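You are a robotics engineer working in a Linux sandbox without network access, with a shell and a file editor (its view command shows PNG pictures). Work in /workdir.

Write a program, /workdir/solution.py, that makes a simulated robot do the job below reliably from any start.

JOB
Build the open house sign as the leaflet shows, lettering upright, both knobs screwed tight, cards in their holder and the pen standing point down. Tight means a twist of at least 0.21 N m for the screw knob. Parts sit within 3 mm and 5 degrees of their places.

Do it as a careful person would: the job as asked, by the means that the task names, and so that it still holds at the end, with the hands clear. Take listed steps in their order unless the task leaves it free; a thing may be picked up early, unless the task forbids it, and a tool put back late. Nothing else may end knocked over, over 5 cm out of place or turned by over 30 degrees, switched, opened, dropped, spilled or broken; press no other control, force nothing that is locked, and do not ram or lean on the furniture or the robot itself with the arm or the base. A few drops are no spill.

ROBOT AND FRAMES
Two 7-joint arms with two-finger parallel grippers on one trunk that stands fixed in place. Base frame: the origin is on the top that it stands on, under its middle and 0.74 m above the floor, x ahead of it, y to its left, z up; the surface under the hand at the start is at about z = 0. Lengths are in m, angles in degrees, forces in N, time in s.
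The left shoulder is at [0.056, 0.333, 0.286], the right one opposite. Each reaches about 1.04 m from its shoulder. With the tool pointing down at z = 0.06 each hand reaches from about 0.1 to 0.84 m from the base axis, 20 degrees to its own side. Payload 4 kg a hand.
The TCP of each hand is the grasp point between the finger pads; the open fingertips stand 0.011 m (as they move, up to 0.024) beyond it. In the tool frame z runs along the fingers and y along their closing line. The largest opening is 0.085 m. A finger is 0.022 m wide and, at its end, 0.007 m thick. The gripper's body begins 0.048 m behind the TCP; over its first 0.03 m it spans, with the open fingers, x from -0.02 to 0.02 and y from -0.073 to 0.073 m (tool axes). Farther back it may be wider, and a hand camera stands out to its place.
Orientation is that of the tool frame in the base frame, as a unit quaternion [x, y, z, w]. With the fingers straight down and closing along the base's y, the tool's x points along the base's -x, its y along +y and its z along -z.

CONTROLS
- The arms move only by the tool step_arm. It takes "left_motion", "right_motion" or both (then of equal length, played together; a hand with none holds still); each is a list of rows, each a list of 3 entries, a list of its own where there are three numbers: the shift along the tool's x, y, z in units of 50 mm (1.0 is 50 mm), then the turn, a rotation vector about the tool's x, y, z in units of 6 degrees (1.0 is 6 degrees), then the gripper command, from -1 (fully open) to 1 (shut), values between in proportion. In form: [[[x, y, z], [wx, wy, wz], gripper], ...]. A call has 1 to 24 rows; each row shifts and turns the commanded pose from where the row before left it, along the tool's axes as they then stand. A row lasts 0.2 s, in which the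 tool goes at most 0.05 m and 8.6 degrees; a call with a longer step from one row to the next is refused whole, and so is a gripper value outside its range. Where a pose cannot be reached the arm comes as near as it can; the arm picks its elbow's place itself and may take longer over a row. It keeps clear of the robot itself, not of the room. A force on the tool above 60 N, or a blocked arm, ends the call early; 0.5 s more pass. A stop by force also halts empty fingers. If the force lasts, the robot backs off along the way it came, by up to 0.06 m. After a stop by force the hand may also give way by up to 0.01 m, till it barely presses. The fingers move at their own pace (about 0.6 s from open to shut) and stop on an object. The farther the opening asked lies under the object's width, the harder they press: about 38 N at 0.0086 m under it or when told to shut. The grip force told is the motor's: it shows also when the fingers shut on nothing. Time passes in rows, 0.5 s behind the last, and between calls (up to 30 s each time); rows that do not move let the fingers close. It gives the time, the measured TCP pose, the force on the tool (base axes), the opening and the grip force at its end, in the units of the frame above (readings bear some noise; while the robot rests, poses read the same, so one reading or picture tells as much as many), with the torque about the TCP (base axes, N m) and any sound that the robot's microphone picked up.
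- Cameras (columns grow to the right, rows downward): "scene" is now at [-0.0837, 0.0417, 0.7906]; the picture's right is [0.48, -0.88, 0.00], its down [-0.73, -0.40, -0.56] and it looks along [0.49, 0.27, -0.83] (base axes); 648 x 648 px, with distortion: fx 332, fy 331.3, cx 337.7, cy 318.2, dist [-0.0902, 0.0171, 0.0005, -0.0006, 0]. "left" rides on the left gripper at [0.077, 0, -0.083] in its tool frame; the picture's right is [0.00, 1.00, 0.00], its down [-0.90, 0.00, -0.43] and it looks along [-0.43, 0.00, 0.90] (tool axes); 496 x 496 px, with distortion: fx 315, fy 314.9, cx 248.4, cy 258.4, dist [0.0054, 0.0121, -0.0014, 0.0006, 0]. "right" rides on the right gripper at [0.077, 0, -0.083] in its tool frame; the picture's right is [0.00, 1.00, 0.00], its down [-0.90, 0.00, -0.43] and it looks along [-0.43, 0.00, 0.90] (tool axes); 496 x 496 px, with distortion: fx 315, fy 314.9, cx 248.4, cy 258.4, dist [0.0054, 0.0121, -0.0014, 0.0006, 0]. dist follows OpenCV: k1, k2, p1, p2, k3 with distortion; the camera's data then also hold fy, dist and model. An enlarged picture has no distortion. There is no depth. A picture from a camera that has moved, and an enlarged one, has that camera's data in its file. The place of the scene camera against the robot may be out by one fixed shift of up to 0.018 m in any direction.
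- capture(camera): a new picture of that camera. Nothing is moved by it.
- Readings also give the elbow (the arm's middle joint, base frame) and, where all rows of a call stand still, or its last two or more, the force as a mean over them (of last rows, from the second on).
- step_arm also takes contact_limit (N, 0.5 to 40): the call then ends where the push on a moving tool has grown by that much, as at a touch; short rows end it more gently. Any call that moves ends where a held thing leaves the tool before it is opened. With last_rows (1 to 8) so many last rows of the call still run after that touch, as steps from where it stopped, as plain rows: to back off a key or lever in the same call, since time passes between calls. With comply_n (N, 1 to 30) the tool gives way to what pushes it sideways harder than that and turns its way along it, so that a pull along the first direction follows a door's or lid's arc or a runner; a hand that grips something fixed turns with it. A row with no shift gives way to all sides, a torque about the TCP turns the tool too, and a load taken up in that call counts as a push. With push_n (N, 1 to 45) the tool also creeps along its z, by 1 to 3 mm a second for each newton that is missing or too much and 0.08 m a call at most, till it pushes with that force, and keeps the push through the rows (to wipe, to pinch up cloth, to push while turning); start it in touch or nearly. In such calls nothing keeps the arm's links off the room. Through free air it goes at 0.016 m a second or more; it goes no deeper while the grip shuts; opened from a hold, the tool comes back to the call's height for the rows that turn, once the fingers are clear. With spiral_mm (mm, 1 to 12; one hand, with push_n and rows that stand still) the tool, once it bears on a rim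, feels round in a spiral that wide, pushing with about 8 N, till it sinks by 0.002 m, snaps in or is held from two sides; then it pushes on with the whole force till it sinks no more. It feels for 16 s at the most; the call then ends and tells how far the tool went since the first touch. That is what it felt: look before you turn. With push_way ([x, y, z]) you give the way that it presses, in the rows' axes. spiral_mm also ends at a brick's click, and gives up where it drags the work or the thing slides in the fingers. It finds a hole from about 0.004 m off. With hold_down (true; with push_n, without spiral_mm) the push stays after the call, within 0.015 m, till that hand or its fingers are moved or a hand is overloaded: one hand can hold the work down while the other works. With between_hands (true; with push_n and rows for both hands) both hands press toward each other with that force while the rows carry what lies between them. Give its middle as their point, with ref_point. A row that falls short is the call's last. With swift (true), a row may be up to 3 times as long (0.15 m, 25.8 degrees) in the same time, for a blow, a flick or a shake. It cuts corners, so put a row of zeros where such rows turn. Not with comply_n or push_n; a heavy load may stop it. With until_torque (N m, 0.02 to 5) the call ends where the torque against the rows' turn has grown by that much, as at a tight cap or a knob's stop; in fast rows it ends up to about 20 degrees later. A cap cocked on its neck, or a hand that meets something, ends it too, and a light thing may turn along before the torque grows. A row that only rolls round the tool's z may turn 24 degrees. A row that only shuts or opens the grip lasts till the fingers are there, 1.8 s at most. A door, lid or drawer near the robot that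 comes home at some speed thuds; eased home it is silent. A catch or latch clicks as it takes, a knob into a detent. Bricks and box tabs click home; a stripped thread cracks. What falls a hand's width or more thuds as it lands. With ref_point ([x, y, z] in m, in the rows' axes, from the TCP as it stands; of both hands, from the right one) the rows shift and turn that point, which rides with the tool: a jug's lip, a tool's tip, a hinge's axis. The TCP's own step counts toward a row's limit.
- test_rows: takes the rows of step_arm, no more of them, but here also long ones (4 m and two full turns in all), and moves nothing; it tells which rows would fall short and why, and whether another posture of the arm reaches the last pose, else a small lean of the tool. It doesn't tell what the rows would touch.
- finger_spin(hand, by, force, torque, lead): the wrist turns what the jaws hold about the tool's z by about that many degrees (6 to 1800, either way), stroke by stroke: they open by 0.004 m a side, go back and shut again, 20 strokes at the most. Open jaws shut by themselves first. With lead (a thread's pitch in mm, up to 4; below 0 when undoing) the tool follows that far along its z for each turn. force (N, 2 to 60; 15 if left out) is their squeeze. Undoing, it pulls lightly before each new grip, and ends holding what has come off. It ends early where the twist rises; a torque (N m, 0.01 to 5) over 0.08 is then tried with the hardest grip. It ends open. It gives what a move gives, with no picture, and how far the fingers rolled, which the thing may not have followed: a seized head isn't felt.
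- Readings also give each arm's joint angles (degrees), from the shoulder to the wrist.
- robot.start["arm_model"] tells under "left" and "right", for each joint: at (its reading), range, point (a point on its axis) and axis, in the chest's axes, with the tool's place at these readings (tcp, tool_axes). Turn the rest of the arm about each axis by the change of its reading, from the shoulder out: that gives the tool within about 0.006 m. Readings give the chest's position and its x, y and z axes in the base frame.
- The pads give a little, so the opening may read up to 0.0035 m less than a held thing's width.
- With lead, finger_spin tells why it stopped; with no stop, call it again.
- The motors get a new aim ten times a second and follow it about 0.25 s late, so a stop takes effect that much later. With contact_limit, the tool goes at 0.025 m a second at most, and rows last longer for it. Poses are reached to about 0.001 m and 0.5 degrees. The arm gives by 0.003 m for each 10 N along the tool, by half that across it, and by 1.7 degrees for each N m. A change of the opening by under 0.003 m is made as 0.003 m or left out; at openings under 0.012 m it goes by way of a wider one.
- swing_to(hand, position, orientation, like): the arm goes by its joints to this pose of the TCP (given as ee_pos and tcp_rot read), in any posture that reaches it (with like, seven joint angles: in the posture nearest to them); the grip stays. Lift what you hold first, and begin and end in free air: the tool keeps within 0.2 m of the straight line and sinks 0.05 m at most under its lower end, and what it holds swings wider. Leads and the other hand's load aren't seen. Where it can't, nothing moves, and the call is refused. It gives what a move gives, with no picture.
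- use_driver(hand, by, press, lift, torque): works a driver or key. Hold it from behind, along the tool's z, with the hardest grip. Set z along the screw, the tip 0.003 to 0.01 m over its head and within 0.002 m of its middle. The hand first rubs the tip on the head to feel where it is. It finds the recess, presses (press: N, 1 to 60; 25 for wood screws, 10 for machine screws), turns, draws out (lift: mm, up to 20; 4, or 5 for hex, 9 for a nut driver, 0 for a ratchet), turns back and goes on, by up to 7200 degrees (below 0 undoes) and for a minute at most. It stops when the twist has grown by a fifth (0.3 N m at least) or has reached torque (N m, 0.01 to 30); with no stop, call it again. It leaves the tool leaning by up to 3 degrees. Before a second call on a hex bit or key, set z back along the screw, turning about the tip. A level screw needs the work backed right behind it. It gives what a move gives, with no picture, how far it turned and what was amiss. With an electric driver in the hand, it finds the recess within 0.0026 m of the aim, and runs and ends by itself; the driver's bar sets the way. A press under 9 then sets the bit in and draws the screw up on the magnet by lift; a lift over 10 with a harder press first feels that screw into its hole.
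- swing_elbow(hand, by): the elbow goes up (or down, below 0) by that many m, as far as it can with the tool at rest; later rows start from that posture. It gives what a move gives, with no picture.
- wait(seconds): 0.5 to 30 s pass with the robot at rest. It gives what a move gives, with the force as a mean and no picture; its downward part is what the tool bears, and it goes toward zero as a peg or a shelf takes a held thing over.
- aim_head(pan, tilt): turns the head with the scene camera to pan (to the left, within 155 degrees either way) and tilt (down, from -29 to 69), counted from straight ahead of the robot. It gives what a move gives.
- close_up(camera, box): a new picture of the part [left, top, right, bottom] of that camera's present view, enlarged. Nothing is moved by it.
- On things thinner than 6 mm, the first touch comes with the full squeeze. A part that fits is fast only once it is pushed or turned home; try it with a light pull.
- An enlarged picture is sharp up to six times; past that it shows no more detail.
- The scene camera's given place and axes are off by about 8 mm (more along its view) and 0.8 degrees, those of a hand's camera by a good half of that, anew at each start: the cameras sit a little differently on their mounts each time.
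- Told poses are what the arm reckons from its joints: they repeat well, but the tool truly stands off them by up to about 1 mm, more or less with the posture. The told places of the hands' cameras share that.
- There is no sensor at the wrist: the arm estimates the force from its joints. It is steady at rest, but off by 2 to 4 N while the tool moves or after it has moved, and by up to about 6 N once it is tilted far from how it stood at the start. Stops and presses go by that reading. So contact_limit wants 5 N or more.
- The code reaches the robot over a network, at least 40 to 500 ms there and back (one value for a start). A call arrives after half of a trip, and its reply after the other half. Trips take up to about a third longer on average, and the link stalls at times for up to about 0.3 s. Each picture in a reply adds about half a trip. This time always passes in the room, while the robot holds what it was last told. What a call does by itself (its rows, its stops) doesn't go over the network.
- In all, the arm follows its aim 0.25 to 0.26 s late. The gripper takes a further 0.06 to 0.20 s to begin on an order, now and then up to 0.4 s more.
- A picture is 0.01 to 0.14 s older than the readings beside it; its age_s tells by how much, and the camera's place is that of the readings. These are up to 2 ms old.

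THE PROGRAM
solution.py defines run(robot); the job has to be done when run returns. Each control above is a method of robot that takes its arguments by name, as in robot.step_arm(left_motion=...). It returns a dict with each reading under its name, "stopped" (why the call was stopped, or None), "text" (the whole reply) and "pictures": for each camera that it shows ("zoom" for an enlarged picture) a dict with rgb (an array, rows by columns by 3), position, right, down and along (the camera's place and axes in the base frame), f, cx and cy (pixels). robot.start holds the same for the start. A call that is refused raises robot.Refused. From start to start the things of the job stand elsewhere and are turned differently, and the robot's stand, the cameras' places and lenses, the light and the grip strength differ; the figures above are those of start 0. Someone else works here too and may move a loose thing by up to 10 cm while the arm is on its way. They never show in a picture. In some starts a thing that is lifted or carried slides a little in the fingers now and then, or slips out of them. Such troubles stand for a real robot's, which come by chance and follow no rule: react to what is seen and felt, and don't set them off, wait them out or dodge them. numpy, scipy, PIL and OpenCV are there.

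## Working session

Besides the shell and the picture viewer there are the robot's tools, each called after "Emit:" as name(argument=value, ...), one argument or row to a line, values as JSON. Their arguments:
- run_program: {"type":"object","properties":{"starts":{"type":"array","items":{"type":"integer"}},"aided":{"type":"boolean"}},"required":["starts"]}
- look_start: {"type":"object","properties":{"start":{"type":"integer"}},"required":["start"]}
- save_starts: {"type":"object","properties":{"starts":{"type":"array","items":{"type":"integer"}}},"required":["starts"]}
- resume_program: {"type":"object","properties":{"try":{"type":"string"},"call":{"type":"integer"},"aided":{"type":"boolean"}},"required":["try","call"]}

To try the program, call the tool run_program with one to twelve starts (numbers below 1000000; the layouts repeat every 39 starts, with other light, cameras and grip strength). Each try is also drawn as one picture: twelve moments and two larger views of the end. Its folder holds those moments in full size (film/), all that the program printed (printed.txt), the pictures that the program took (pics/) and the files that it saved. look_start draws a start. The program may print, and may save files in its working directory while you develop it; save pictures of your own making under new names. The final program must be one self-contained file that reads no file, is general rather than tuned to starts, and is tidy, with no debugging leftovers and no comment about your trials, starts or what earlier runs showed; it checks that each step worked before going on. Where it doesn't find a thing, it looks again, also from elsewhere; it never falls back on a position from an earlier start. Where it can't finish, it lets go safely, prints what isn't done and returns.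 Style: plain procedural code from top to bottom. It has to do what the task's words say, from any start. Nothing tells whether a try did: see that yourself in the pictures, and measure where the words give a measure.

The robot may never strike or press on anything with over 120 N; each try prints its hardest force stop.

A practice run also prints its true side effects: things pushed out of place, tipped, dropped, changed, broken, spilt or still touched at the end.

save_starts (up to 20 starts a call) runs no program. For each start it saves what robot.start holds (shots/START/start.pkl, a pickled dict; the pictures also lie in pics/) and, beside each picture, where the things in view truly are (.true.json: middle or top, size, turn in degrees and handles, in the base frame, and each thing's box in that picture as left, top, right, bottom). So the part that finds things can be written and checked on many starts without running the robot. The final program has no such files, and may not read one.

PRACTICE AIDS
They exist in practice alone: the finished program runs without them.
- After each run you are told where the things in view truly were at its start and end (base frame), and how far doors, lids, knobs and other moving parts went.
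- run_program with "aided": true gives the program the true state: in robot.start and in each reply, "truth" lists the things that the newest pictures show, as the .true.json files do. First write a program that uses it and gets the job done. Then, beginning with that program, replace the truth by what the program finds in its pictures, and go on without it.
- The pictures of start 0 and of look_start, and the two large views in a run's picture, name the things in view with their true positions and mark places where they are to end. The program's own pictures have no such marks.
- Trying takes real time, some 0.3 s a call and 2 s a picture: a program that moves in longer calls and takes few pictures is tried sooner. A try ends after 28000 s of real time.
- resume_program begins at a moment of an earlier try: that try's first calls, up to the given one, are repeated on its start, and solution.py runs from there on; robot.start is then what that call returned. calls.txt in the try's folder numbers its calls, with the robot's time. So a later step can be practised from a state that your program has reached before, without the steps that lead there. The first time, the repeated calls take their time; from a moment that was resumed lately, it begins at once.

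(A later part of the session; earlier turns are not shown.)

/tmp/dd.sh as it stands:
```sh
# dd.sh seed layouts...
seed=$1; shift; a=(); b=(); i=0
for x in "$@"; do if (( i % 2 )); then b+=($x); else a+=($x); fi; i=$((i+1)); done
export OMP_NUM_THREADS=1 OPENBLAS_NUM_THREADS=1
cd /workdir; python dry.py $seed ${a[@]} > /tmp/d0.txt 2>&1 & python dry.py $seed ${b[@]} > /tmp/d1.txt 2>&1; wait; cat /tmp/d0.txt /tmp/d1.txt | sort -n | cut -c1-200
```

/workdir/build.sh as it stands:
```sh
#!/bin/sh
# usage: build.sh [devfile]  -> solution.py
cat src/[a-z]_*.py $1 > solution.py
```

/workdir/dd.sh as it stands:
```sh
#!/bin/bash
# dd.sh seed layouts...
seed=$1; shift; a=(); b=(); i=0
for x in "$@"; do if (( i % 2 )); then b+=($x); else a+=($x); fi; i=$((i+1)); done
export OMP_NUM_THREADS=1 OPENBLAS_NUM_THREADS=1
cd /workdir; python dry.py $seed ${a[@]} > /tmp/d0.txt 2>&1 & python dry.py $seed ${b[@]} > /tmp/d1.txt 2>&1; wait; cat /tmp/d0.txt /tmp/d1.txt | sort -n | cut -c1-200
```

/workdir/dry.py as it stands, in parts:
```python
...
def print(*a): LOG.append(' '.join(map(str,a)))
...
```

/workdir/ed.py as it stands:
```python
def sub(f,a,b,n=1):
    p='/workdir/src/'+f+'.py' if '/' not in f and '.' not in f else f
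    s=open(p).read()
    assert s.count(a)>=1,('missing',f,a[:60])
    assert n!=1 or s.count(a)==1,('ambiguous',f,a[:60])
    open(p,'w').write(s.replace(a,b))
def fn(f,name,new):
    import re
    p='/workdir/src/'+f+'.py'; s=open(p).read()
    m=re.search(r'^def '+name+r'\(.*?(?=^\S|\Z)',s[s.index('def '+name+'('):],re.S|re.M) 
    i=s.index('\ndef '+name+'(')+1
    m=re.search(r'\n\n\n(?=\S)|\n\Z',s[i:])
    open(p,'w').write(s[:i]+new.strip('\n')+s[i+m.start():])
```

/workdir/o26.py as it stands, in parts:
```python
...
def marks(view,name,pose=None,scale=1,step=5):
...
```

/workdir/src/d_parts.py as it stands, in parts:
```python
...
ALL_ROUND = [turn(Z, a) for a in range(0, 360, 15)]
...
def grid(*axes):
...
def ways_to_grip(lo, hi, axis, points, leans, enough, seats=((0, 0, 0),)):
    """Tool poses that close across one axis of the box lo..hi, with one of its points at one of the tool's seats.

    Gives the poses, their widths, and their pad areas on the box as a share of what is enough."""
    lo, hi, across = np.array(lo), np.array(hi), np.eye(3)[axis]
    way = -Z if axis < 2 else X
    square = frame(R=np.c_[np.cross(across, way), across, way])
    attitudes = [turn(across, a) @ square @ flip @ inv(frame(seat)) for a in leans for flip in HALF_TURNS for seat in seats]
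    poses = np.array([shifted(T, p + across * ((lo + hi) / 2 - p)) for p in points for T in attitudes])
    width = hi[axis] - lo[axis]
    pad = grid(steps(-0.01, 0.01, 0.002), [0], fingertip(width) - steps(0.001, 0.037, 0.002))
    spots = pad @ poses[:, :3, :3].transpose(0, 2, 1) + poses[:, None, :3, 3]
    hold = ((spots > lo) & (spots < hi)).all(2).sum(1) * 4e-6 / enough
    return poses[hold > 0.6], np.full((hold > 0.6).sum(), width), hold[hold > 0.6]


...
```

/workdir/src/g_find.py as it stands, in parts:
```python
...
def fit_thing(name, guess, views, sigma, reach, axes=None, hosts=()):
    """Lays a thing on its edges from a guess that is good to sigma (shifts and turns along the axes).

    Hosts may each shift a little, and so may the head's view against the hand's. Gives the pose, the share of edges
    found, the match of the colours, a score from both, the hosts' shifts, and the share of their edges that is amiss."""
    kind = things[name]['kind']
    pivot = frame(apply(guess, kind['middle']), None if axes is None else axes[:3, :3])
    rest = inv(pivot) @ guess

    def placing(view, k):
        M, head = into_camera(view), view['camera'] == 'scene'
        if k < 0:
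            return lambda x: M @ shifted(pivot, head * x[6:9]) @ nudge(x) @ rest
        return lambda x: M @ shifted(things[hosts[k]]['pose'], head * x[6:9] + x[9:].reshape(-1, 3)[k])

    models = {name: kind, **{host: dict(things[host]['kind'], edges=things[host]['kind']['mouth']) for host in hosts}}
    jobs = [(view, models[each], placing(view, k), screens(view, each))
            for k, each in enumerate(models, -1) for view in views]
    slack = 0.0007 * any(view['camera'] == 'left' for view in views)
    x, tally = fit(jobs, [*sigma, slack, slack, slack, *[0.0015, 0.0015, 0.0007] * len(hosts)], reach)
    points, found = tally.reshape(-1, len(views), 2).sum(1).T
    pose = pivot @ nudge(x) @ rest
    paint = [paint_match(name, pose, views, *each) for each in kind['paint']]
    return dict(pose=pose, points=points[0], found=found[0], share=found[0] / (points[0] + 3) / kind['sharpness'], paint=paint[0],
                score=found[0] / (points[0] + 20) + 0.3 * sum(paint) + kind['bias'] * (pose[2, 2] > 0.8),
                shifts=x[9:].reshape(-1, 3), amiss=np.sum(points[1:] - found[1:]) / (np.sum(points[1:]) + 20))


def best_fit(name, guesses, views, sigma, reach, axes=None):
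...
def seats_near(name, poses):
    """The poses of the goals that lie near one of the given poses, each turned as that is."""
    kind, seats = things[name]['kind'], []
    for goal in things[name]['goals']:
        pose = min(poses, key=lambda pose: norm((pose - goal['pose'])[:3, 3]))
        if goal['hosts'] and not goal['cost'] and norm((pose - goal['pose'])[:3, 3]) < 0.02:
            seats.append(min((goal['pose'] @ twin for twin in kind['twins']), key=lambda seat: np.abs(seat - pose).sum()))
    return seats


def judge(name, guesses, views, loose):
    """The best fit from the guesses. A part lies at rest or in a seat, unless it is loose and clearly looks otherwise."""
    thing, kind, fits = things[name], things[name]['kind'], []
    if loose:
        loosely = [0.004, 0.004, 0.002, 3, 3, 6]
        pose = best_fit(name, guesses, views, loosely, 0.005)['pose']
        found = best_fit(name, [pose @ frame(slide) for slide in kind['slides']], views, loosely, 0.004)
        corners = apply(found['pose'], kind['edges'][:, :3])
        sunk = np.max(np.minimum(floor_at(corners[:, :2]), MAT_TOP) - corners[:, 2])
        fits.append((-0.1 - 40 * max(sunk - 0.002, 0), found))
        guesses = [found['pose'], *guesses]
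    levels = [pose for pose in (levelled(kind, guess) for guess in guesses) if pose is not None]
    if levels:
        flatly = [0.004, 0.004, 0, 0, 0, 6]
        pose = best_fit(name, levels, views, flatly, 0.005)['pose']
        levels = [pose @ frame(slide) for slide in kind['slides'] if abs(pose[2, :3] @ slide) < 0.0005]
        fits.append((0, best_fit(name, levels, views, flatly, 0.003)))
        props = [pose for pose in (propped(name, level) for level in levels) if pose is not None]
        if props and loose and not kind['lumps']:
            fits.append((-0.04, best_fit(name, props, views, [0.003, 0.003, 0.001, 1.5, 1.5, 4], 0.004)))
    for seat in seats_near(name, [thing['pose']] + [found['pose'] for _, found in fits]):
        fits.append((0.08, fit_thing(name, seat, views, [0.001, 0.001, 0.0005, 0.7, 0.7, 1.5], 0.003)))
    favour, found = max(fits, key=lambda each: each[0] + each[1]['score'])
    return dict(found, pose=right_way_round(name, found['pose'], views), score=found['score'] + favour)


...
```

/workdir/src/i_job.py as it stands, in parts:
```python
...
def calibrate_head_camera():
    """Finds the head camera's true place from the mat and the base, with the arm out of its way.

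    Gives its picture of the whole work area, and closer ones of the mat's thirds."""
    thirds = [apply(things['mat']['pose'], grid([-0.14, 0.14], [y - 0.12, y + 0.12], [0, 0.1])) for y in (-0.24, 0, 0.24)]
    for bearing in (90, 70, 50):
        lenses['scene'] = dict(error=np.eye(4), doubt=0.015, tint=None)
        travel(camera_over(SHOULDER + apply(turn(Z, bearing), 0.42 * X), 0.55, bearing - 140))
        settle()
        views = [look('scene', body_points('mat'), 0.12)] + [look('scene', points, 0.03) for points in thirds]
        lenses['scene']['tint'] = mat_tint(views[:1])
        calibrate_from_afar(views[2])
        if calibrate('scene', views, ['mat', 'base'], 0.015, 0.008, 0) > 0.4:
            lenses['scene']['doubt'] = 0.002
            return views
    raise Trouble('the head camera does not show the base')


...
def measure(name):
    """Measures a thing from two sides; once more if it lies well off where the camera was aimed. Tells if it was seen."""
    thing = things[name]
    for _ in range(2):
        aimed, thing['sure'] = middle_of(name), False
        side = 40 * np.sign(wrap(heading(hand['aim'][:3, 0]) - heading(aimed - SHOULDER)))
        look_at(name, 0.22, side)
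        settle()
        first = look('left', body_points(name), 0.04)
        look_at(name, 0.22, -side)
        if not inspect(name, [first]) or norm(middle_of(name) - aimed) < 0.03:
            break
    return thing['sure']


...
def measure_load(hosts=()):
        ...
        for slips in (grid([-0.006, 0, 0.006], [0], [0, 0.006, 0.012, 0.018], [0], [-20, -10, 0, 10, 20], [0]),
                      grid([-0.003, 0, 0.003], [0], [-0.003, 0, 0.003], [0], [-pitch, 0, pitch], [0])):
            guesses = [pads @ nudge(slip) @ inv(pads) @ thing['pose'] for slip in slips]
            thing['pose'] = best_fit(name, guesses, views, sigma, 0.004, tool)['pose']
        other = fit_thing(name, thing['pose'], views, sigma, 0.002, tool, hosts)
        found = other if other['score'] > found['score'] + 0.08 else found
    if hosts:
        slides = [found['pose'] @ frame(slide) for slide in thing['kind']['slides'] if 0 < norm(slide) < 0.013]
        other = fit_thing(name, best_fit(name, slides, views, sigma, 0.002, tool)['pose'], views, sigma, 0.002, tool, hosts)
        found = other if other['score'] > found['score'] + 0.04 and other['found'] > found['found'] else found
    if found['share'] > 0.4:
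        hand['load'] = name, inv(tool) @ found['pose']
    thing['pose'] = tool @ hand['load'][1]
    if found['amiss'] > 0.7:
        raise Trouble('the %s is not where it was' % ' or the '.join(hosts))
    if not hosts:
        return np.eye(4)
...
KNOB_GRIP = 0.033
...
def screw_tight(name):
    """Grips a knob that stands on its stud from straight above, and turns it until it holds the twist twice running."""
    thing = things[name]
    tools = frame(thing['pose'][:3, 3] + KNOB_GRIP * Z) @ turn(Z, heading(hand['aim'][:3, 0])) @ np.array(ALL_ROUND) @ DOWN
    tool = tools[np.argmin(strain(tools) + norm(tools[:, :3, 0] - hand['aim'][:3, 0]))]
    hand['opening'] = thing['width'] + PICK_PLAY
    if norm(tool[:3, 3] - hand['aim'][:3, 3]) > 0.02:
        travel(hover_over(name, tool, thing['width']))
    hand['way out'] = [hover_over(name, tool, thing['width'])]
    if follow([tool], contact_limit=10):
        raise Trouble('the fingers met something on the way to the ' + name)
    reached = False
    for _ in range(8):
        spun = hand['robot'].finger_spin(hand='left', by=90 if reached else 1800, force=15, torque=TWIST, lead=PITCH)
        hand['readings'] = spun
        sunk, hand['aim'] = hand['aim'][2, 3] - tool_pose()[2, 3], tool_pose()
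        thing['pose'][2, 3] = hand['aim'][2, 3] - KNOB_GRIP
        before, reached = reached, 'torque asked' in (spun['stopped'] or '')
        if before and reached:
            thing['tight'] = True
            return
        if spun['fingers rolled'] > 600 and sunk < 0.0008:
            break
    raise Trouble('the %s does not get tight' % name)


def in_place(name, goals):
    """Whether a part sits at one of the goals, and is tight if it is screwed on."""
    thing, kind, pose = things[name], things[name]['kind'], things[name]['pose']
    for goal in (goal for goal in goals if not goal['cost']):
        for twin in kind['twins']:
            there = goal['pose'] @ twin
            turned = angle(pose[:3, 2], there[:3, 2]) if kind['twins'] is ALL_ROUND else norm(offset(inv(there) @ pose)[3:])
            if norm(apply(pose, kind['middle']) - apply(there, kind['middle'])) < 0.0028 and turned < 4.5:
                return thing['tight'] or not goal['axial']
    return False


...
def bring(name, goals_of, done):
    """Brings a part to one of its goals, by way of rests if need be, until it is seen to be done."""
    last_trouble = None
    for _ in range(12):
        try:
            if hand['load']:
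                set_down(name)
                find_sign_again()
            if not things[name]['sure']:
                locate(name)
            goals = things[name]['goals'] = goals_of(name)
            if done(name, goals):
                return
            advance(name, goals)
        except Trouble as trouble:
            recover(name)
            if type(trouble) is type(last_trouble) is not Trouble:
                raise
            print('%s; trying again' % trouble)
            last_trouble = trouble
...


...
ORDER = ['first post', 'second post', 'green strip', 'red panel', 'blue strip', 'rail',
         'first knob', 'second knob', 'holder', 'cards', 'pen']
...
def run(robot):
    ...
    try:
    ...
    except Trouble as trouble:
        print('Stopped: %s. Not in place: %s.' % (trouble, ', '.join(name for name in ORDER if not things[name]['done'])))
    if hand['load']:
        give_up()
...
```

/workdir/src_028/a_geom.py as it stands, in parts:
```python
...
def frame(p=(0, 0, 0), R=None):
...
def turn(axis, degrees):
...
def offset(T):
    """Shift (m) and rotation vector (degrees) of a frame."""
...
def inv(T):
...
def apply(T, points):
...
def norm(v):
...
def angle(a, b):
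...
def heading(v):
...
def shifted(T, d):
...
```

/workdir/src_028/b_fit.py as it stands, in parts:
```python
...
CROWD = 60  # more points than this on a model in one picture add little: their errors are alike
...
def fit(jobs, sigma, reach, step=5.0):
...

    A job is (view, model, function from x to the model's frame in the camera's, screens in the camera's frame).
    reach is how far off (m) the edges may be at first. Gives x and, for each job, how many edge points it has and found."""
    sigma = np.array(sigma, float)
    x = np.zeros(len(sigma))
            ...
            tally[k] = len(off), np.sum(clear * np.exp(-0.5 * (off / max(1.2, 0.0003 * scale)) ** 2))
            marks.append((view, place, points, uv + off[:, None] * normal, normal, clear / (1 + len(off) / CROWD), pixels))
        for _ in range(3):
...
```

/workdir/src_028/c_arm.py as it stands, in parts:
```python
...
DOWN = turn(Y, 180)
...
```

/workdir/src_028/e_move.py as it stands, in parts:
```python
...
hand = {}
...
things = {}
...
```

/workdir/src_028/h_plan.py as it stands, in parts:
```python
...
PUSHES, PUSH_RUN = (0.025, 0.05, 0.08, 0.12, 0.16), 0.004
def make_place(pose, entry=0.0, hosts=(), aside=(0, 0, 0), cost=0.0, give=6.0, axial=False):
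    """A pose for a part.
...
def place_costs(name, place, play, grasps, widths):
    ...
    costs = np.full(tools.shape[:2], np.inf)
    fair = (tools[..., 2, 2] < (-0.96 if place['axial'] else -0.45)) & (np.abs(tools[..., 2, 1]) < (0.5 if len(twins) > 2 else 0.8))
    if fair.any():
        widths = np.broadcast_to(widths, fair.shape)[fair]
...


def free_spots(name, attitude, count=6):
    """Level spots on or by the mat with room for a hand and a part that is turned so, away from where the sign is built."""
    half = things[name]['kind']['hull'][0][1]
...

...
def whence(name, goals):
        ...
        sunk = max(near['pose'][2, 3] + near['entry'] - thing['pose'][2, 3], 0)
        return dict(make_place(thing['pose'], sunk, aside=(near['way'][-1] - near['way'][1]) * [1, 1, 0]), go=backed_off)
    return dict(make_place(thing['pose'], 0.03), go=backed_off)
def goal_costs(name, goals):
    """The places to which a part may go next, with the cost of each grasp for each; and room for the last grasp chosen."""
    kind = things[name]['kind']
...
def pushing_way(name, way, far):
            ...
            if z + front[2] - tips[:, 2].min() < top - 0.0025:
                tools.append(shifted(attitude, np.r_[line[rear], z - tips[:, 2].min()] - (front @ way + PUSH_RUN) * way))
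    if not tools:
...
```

```bash
cd /workdir && python - <<'E'
from ed import *
sub('b_fit','''    reach is how far off (m) the edges may be at first. Gives x and, for each job, how many edge points it has and found."""''',
'''    reach is how far off (m) the edges may be at first.
    Gives x and, for each job, how many edge points it has and how many of them were found."""''')
sub('b_fit','''            marks.append((view, place, points, uv + off[:, None] * normal, normal, clear / (1 + len(off) / CROWD), pixels))''',
'''            goal = uv + off[:, None] * normal
            marks.append((view, place, points, goal, normal, clear / (1 + len(off) / CROWD), pixels))''')
sub('d_parts','''    attitudes = [turn(across, a) @ square @ flip @ inv(frame(seat)) for a in leans for flip in HALF_TURNS for seat in seats]''',
'''    attitudes = [turn(across, a) @ square @ flip @ inv(frame(seat))
                 for a in leans for flip in HALF_TURNS for seat in seats]''')
sub('g_find','''    Hosts may each shift a little, and so may the head's view against the hand's. Gives the pose, the share of edges
    found, the match of the colours, a score from both, the hosts' shifts, and the share of their edges that is amiss."""''',
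'''    Hosts (the things that it is to go into) may each shift a little, and so may the head's view against the hand's.
    Gives the pose, the share of edges found, the match of the colours, a score from both, the hosts' shifts, and the
    share of their edges that is amiss."""''')
sub('g_find','''    return dict(pose=pose, points=points[0], found=found[0], share=found[0] / (points[0] + 3) / kind['sharpness'], paint=paint[0],
''','''    return dict(pose=pose, found=found[0], share=found[0] / (points[0] + 3) / kind['sharpness'], paint=paint[0],
''')
sub('g_find','''            seats.append(min((goal['pose'] @ twin for twin in kind['twins']), key=lambda seat: np.abs(seat - pose).sum()))''',
'''            seats.append(min(goal['pose'] @ np.array(kind['twins']), key=lambda seat: np.abs(seat - pose).sum()))''')
sub('g_find','''"""The best fit from the guesses. A part lies at rest or in a seat, unless it is loose and clearly looks otherwise."""''',
'''"""The best fit from the guesses. A part rests or is seated, unless it is loose and clearly looks otherwise."""''')
sub('h_plan','''    fair = (tools[..., 2, 2] < (-0.96 if place['axial'] else -0.45)) & (np.abs(tools[..., 2, 1]) < (0.5 if len(twins) > 2 else 0.8))
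''','''    fair = tools[..., 2, 2] < (-0.96 if place['axial'] else -0.45)
    fair &= np.abs(tools[..., 2, 1]) < (0.5 if len(twins) > 2 else 0.8)
''')
sub('h_plan','''"""Level spots on or by the mat with room for a hand and a part that is turned so, away from where the sign is built."""''',
'''"""Level spots on or by the mat, away from the sign, with room for a hand and a part that is turned so."""''')
sub('h_plan','''        return dict(make_place(thing['pose'], sunk, aside=(near['way'][-1] - near['way'][1]) * [1, 1, 0]), go=backed_off)''',
'''        aside = (near['way'][-1] - near['way'][1]) * [1, 1, 0]
        return dict(make_place(thing['pose'], sunk, aside=aside), go=backed_off)''')
sub('h_plan','''"""The places to which a part may go next, with the cost of each grasp for each; and room for the last grasp chosen."""''',
'''"""The places to which a part may go next, the cost of each grasp for each, and room for the grasp chosen."""''')
sub('h_plan','''                tools.append(shifted(attitude, np.r_[line[rear], z - tips[:, 2].min()] - (front @ way + PUSH_RUN) * way))''',
'''                at_rear = np.r_[line[rear], z - tips[:, 2].min()]
                tools.append(shifted(attitude, at_rear - (front @ way + PUSH_RUN) * way))''')
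sub('i_job','''    thirds = [apply(things['mat']['pose'], grid([-0.14, 0.14], [y - 0.12, y + 0.12], [0, 0.1])) for y in (-0.24, 0, 0.24)]''',
'''    thirds = [apply(things['mat']['pose'], grid([-0.14, 0.14], [y - 0.12, y + 0.12], [0, 0.1]))
              for y in (-0.24, 0, 0.24)]''')
sub('i_job','''"""Measures a thing from two sides; once more if it lies well off where the camera was aimed. Tells if it was seen."""''',
'''"""Measures a thing from two sides, once more if it lies well off the camera's aim. Tells whether it was seen."""''')
sub('i_job','''        other = fit_thing(name, best_fit(name, slides, views, sigma, 0.002, tool)['pose'], views, sigma, 0.002, tool, hosts)''',
'''        slid = best_fit(name, slides, views, sigma, 0.002, tool)['pose']
        other = fit_thing(name, slid, views, sigma, 0.002, tool, hosts)''')
sub('i_job','''    tools = frame(thing['pose'][:3, 3] + KNOB_GRIP * Z) @ turn(Z, heading(hand['aim'][:3, 0])) @ np.array(ALL_ROUND) @ DOWN
''','''    head = frame(thing['pose'][:3, 3] + KNOB_GRIP * Z) @ turn(Z, heading(hand['aim'][:3, 0]))
    tools = head @ np.array(ALL_ROUND) @ DOWN
''')
sub('i_job','''            turned = angle(pose[:3, 2], there[:3, 2]) if kind['twins'] is ALL_ROUND else norm(offset(inv(there) @ pose)[3:])
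''','''            spin = offset(inv(there) @ pose)[3:]
            turned = angle(pose[:3, 2], there[:3, 2]) if kind['twins'] is ALL_ROUND else norm(spin)
''')
sub('i_job','''        print('Stopped: %s. Not in place: %s.' % (trouble, ', '.join(name for name in ORDER if not things[name]['done'])))
''','''        left = [name for name in ORDER if not things[name]['done']]
        print('Stopped: %s. Not in place: %s.' % (trouble, ', '.join(left)))
''')
sub('i_job',"    except Trouble as trouble:\n        left","    except (Trouble, robot.Refused) as trouble:\n        left")
E
grep -n "'points'" src/*.py *.py | grep -v "^solution" | head; ./build.sh && python lint.py; cat dry.py | head -80
```

```text
bs2.py:47:        r=fit_thing(name,P,views,[.005,.005,0,0,0,3],0.006); print('%.2f'%s,brief(name,P),'->',brief(name,r['pose']),'sh %.2f p %.2f sc %.2f n %d'%(r['share'],r['paint'],r['score'],r['points']))
d1.py:7:    r=fit_thing(name,P,far,[.005,.005,0,0,0,3],0.008); print('%.2f'%s,brief(name,P),'->',brief(name,r['pose']),'sh %.2f p %.2f sc %.2f n %d'%(r['share'],r['paint'],r['score'],r['points']))
ev.py:48:    print('%s %s %3d %-11s %s sh %.2f p %.2f n%4d e0 %5.1f err %s tilt %5.1f yaw %6.1f %s %s %.1fs'%(RUN.split('/')[-1][:3]+'_'+RUN.split('start')[-1],what,ids[0],name,'ok ' if ok else 'NO ',f['share'],f['paint'],f['points'],norm(e0[0]),e[0].round(1),e[1],dy,extra,'BAD' if bad else '',time.process_time()-t0),flush=True)
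sv.py:14:            r=fit_thing(name,P,views,[.005,.005,0,0,0,3],0.006); print('%.2f'%s,brief(name,P),'->',brief(name,r['pose']),'sh %.2f p %.2f sc %.2f n %d'%(r['share'],r['paint'],r['score'],r['points']))
unused globals {'hand_balls'}
long lines [] total 2175
# dry run of planning and moving with perfect sight: python dry.py seed layouts...
exec(open('/workdir/off.py').read())
import traceback
KIT=make_kit(); W={}; LOG=[]; V='-v' in sys.argv
def truth(s):
    th={}
    for c in ['scene','left','right']:
        for t in json.load(open(f'/workdir/shots/{s}/pics/000_{c}.true.json'))['things']: th[(t['name'],tuple(t['centre']))]=t
    return lambda n:[t for k,t in sorted(th.items()) if k[0]==n]
def centred(name,R,c): return frame(np.array(c)-R[:3,:3]@KIT[name]['middle'],R[:3,:3])
def world(s,rng):
    g=truth(s); B=np.array(g('guest pen')[0]['centre'])*[1,1,0]+[-.13,.235,0]
    w={'mat':frame(B+[.06,0,0]),'base':frame(B+[0,0,.034]),'rail':frame(B+[.135,0,.02]),'first post':frame(B+[.16,.21,.026]),'second post':frame(B+[.16,.3,.026])@turn(Z,180),
       'red panel':frame(B+[.095,.255,.008]),'green strip':frame(B+[.03,.255,.008]),'blue strip':frame(B+[-.035,.255,.008]),'pen':frame(B+[.13,-.235,.008])}
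    L=(g('sign leaflet') or [dict(centre=B+[.32,0,.133],yaw=-90)])[0]
    w['leaflet']=centred('leaflet',turn(Z,L['yaw']+90)@turn(Y,31),np.array(L['centre'])-[0.018,0,0])
    for n,t in zip(('first knob','second knob'),g('screw knob')*2): w[n]=centred(n,turn(Z,rng.uniform(0,360))@turn(X,t['tilt']),t['centre'])
    for n in ('first knob','second knob'):
        if not g('sign leaflet') and w[n][0,3]>B[0]+.19:
            c=apply(w[n],KIT[n]['middle']); t=angle(w[n][:3,2],Z); w[n]=centred(n,turn(Z,rng.uniform(-50,50)+180*rng.integers(2))@turn(X,t),c)
            w['leaflet']=about(w['leaflet'][:3,3],turn(Z,rng.uniform(-6,6)))@w['leaflet']
            d=apply(inv(w['leaflet'])@w[n],np.vstack(KIT[n]['lumps']))[:,0].max()+.001
            w['leaflet']=shifted(w['leaflet'],X*d/w['leaflet'][0,0])
    for n,tn in (('holder','card holder'),('cards','business card pack')):
        t=g(tn)[0]; w[n]=centred(n,turn(Z,t['yaw']+90)@turn(Y,t['tilt']),t['centre'])
    cl=[solid([-.004,-.004,0],[.004,.004,.021],frame(B+[x,-.18,0])) for x in(-.03,.045)]+[solid([-.018,-.056,0],[.018,.056,.021],frame(B+[.045,-.285,0])),solid([-.06,-.075,0],[.06,.075,.15],frame(B+[.17,-.6,0]))]
    return w,cl
class Fake:
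    class Refused(Exception): pass
    def __init__(s,T): s.T=T; s.w=WIDEST; s.held=None; s.t=0; s.spins=0; s.start=s.read(); s.bad=set()
    def read(s,stopped=None):
        return {'left_ee_pos':s.T[:3,3].tolist(),'left_tcp_rot':Rotation.from_matrix(s.T[:3,:3]).as_quat().tolist(),'left_grip_width':s.w,'stopped':stopped,'left_joint angles':[0]*7,'t':s.t}
    def step_arm(s,left_motion,**o):
        path=[]
        for d,r,g in left_motion:
            assert norm(np.array(d))<=1.001 and (norm(np.array(r))*6<=8.6)
            s.T=s.T@nudge(np.r_[np.array(d)*.05,np.array(r)*6]); path.append(s.T); s.t+=0.2 if 'contact_limit' not in o else max(.2,norm(np.array(d))*2)
            want=(1-g)/2*WIDEST
            if g==1 and not s.held and not DEV.get('gripping'):
                s.w=0
                if 'push_n' in o: W[DEV['name']]=shifted(W[DEV['name']],s.T[:3,:3]@np.array(d)*.05)
            elif g==1 and not s.held: s.held=(DEV['name'],things[DEV['name']]['gripped']); s.w=things[s.held[0]]['width']; DEV['picks']+=1
            if g<1: s.held=None; s.w=want
            if s.held: W[s.held[0]]=s.T@s.held[1]
        s.t+=.5; path=np.array(path); j=joints_for(path)
        lim=np.array([[-360,-128,-147,-360,-119,-174],[360,128,147,360,119,174]])
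        if ((j<lim[0])|(j>lim[1])).any() or not np.allclose(tools_for(j),path,atol=2e-3): s.bad.add('JOINTS %s %s'%(DEV['name'],j[np.argmax(((j<lim[0])|(j>lim[1])).any(1))].round()))
        if 'contact_limit' in o and s.held and DEV['seat'] is not None: path=path[(path@s.held[1])[:,2,3]>DEV['seat']]
        for lab,sol in [('robot',ROBOT_BODY),('walls',walls()),('racks',racks()),('clutter',DEV['cl'])]+[(n,placed(W[n],KIT[n]['hull'])) for n in W if n!=DEV['name']]:
            if len(path) and clearance(path,balls_at(s.w),sol).min()<0: s.bad.add('HIT %s on %s %s w%.3f in %s'%(DEV['name'],lab,path[np.argmin(clearance(path,balls_at(s.w),sol))][:3,3].round(3),s.w,'/'.join(f.name+str(f.lineno) for f in traceback.extract_stack()[-4:-2])))
        if 'contact_limit' in o and s.held and DEV['seat'] is not None:
            dz=DEV['seat']-W[s.held[0]][2,3]
            if dz>0: s.T=shifted(s.T,dz*Z); W[s.held[0]]=s.T@s.held[1]; return s.read('contact')
        return s.read()
    def wait(s,seconds): s.t+=seconds; return s.read()
    def finger_spin(s,**a):
        dz=W[DEV['name']][2,3]-.191; s.T=shifted(s.T,-dz*Z); W[DEV['name']][2,3]=.191; s.held=None; return dict(s.read('torque asked'),**{'fingers rolled':100})
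DEV={}
def inspect(name,earlier=()): things[name].update(pose=W[name].copy(),sure=True); note_rack(name); return True
confirm=inspect
def measure_load(hosts=()):
    things[hand['load'][0]]['pose']=W[hand['load'][0]].copy(); return np.eye(4)
def look(*a): return None
def find_sign_again(): pass
def park_right_arm(): pass
def survey():
    for n in things: things[n]['pose']=W[n].copy(); note_rack(n)
    clutter[:]=DEV['cl']
    for n in LOOSE: locate(n)
_lower,_bring,_plan,_release=lower_into,bring,plan_move,release
def lower_into(place,seat,feel):
    DEV['seat']=place['pose'][2,3]+(.0082+.0018*(norm(feel)>.003))*place['axial']; r=_lower(place,seat,feel); DEV['seat']=None; return r
def release():
    name=hand['load'][0]; _release()
    for g in things[name]['goals']:
        if not g['cost'] and g['hosts'] and not g['axial'] and norm(g['pose'][:3,3]-W[name][:3,3])<.005:
            W[name]=min((g['pose']@t for t in KIT[name]['twins']),key=lambda p:np.abs(p-W[name]).sum())
_drag,_touch=push_clear,lower_by_touch
def push_clear(name,goals):
    b=W[name]; _drag(name,goals); LOG.append('drag '+name); W[name]=things[name]['pose'].copy()
```

```bash
cd /workdir && sed -i "s/f\['points'\]/f['found']/" ev.py && sed -i "s/r\['points'\]/r['found']/" bs2.py d1.py sv.py && ./dd.sh 0 $(seq 0 38) | cut -c1-150
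```

```text
0 OK picks 15 t 464 cpu 14 fk:23 sk:22  
1 OK picks 15 t 443 cpu 16 fk:18 sk:37  
2 OK picks 14 t 429 cpu 13 car:24  
3 OK picks 16 t 462 cpu 22 fk:16 sk:14 car:14  
4 OK picks 15 t 446 cpu 17 fk:16 car:14  
5 OK picks 15 t 444 cpu 15 fk:16 sk:16  
6 OK picks 15 t 446 cpu 15 fk:18 sk:17  
7 OK picks 15 t 460 cpu 15 fk:14 sk:14  
8 OK picks 15 t 445 cpu 19 sk:16 car:14  
9 OK picks 15 t 458 cpu 16 fk:16 sk:21  
10 OK picks 15 t 458 cpu 16 fk:16 sk:26  
11 OK picks 14 t 419 cpu 12 sk:15  
12 OK picks 14 t 430 cpu 12 sk:22  
13 OK picks 13 t 406 cpu 7   
14 OK picks 14 t 427 cpu 11 fk:23  
15 OK picks 15 t 462 cpu 20 sk:21 car:21  
16 OK picks 16 t 462 cpu 22 fk:16 sk:21 hol:25  
17 OK picks 14 t 427 cpu 14 fk:17  
18 OK picks 16 t 464 cpu 26 fk:16 sk:15 car:14  
19 OK picks 15 t 456 cpu 17 fk:17 sk:15  
20 OK picks 15 t 448 cpu 17 fk:24 sk:23  
21 OK picks 14 t 448 cpu 11 fk:26  
22 OK picks 14 t 421 cpu 12 sk:18  
23 OK picks 15 t 441 cpu 19 fk:16 sk:14  
24 OK picks 14 t 422 cpu 17 car:14  
25 OK picks 15 t 465 cpu 20 fk:22 sk:28  
26 OK picks 15 t 444 cpu 17 fk:18 sk:17  
27 OK picks 16 t 505 cpu 24 fk:18 sk:27 hol:21  
28 OK picks 15 t 485 cpu 23 fk:14 sk:22  
29 OK picks 14 t 423 cpu 14 sk:16  
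30 OK picks 14 t 420 cpu 18 car:14  
31 OK picks 15 t 440 cpu 17 fk:16 sk:23  
32 OK picks 14 t 430 cpu 14 sk:15  
33 OK picks 14 t 426 cpu 17 car:30  
34 OK picks 15 t 443 cpu 22 sk:15 car:14  
35 OK picks 13 t 412 cpu 8   
36 OK picks 14 t 430 cpu 12 fk:14 sk:20  
37 OK picks 15 t 454 cpu 18 fk:17 sk:25  
38 OK picks 15 t 444 cpu 17 fk:15 sk:14  
```

```bash
cd /workdir && ./build.sh && cp -r src src_031 && cp solution.py final_031.py && grep -c "open(" solution.py
```

```text
0
```

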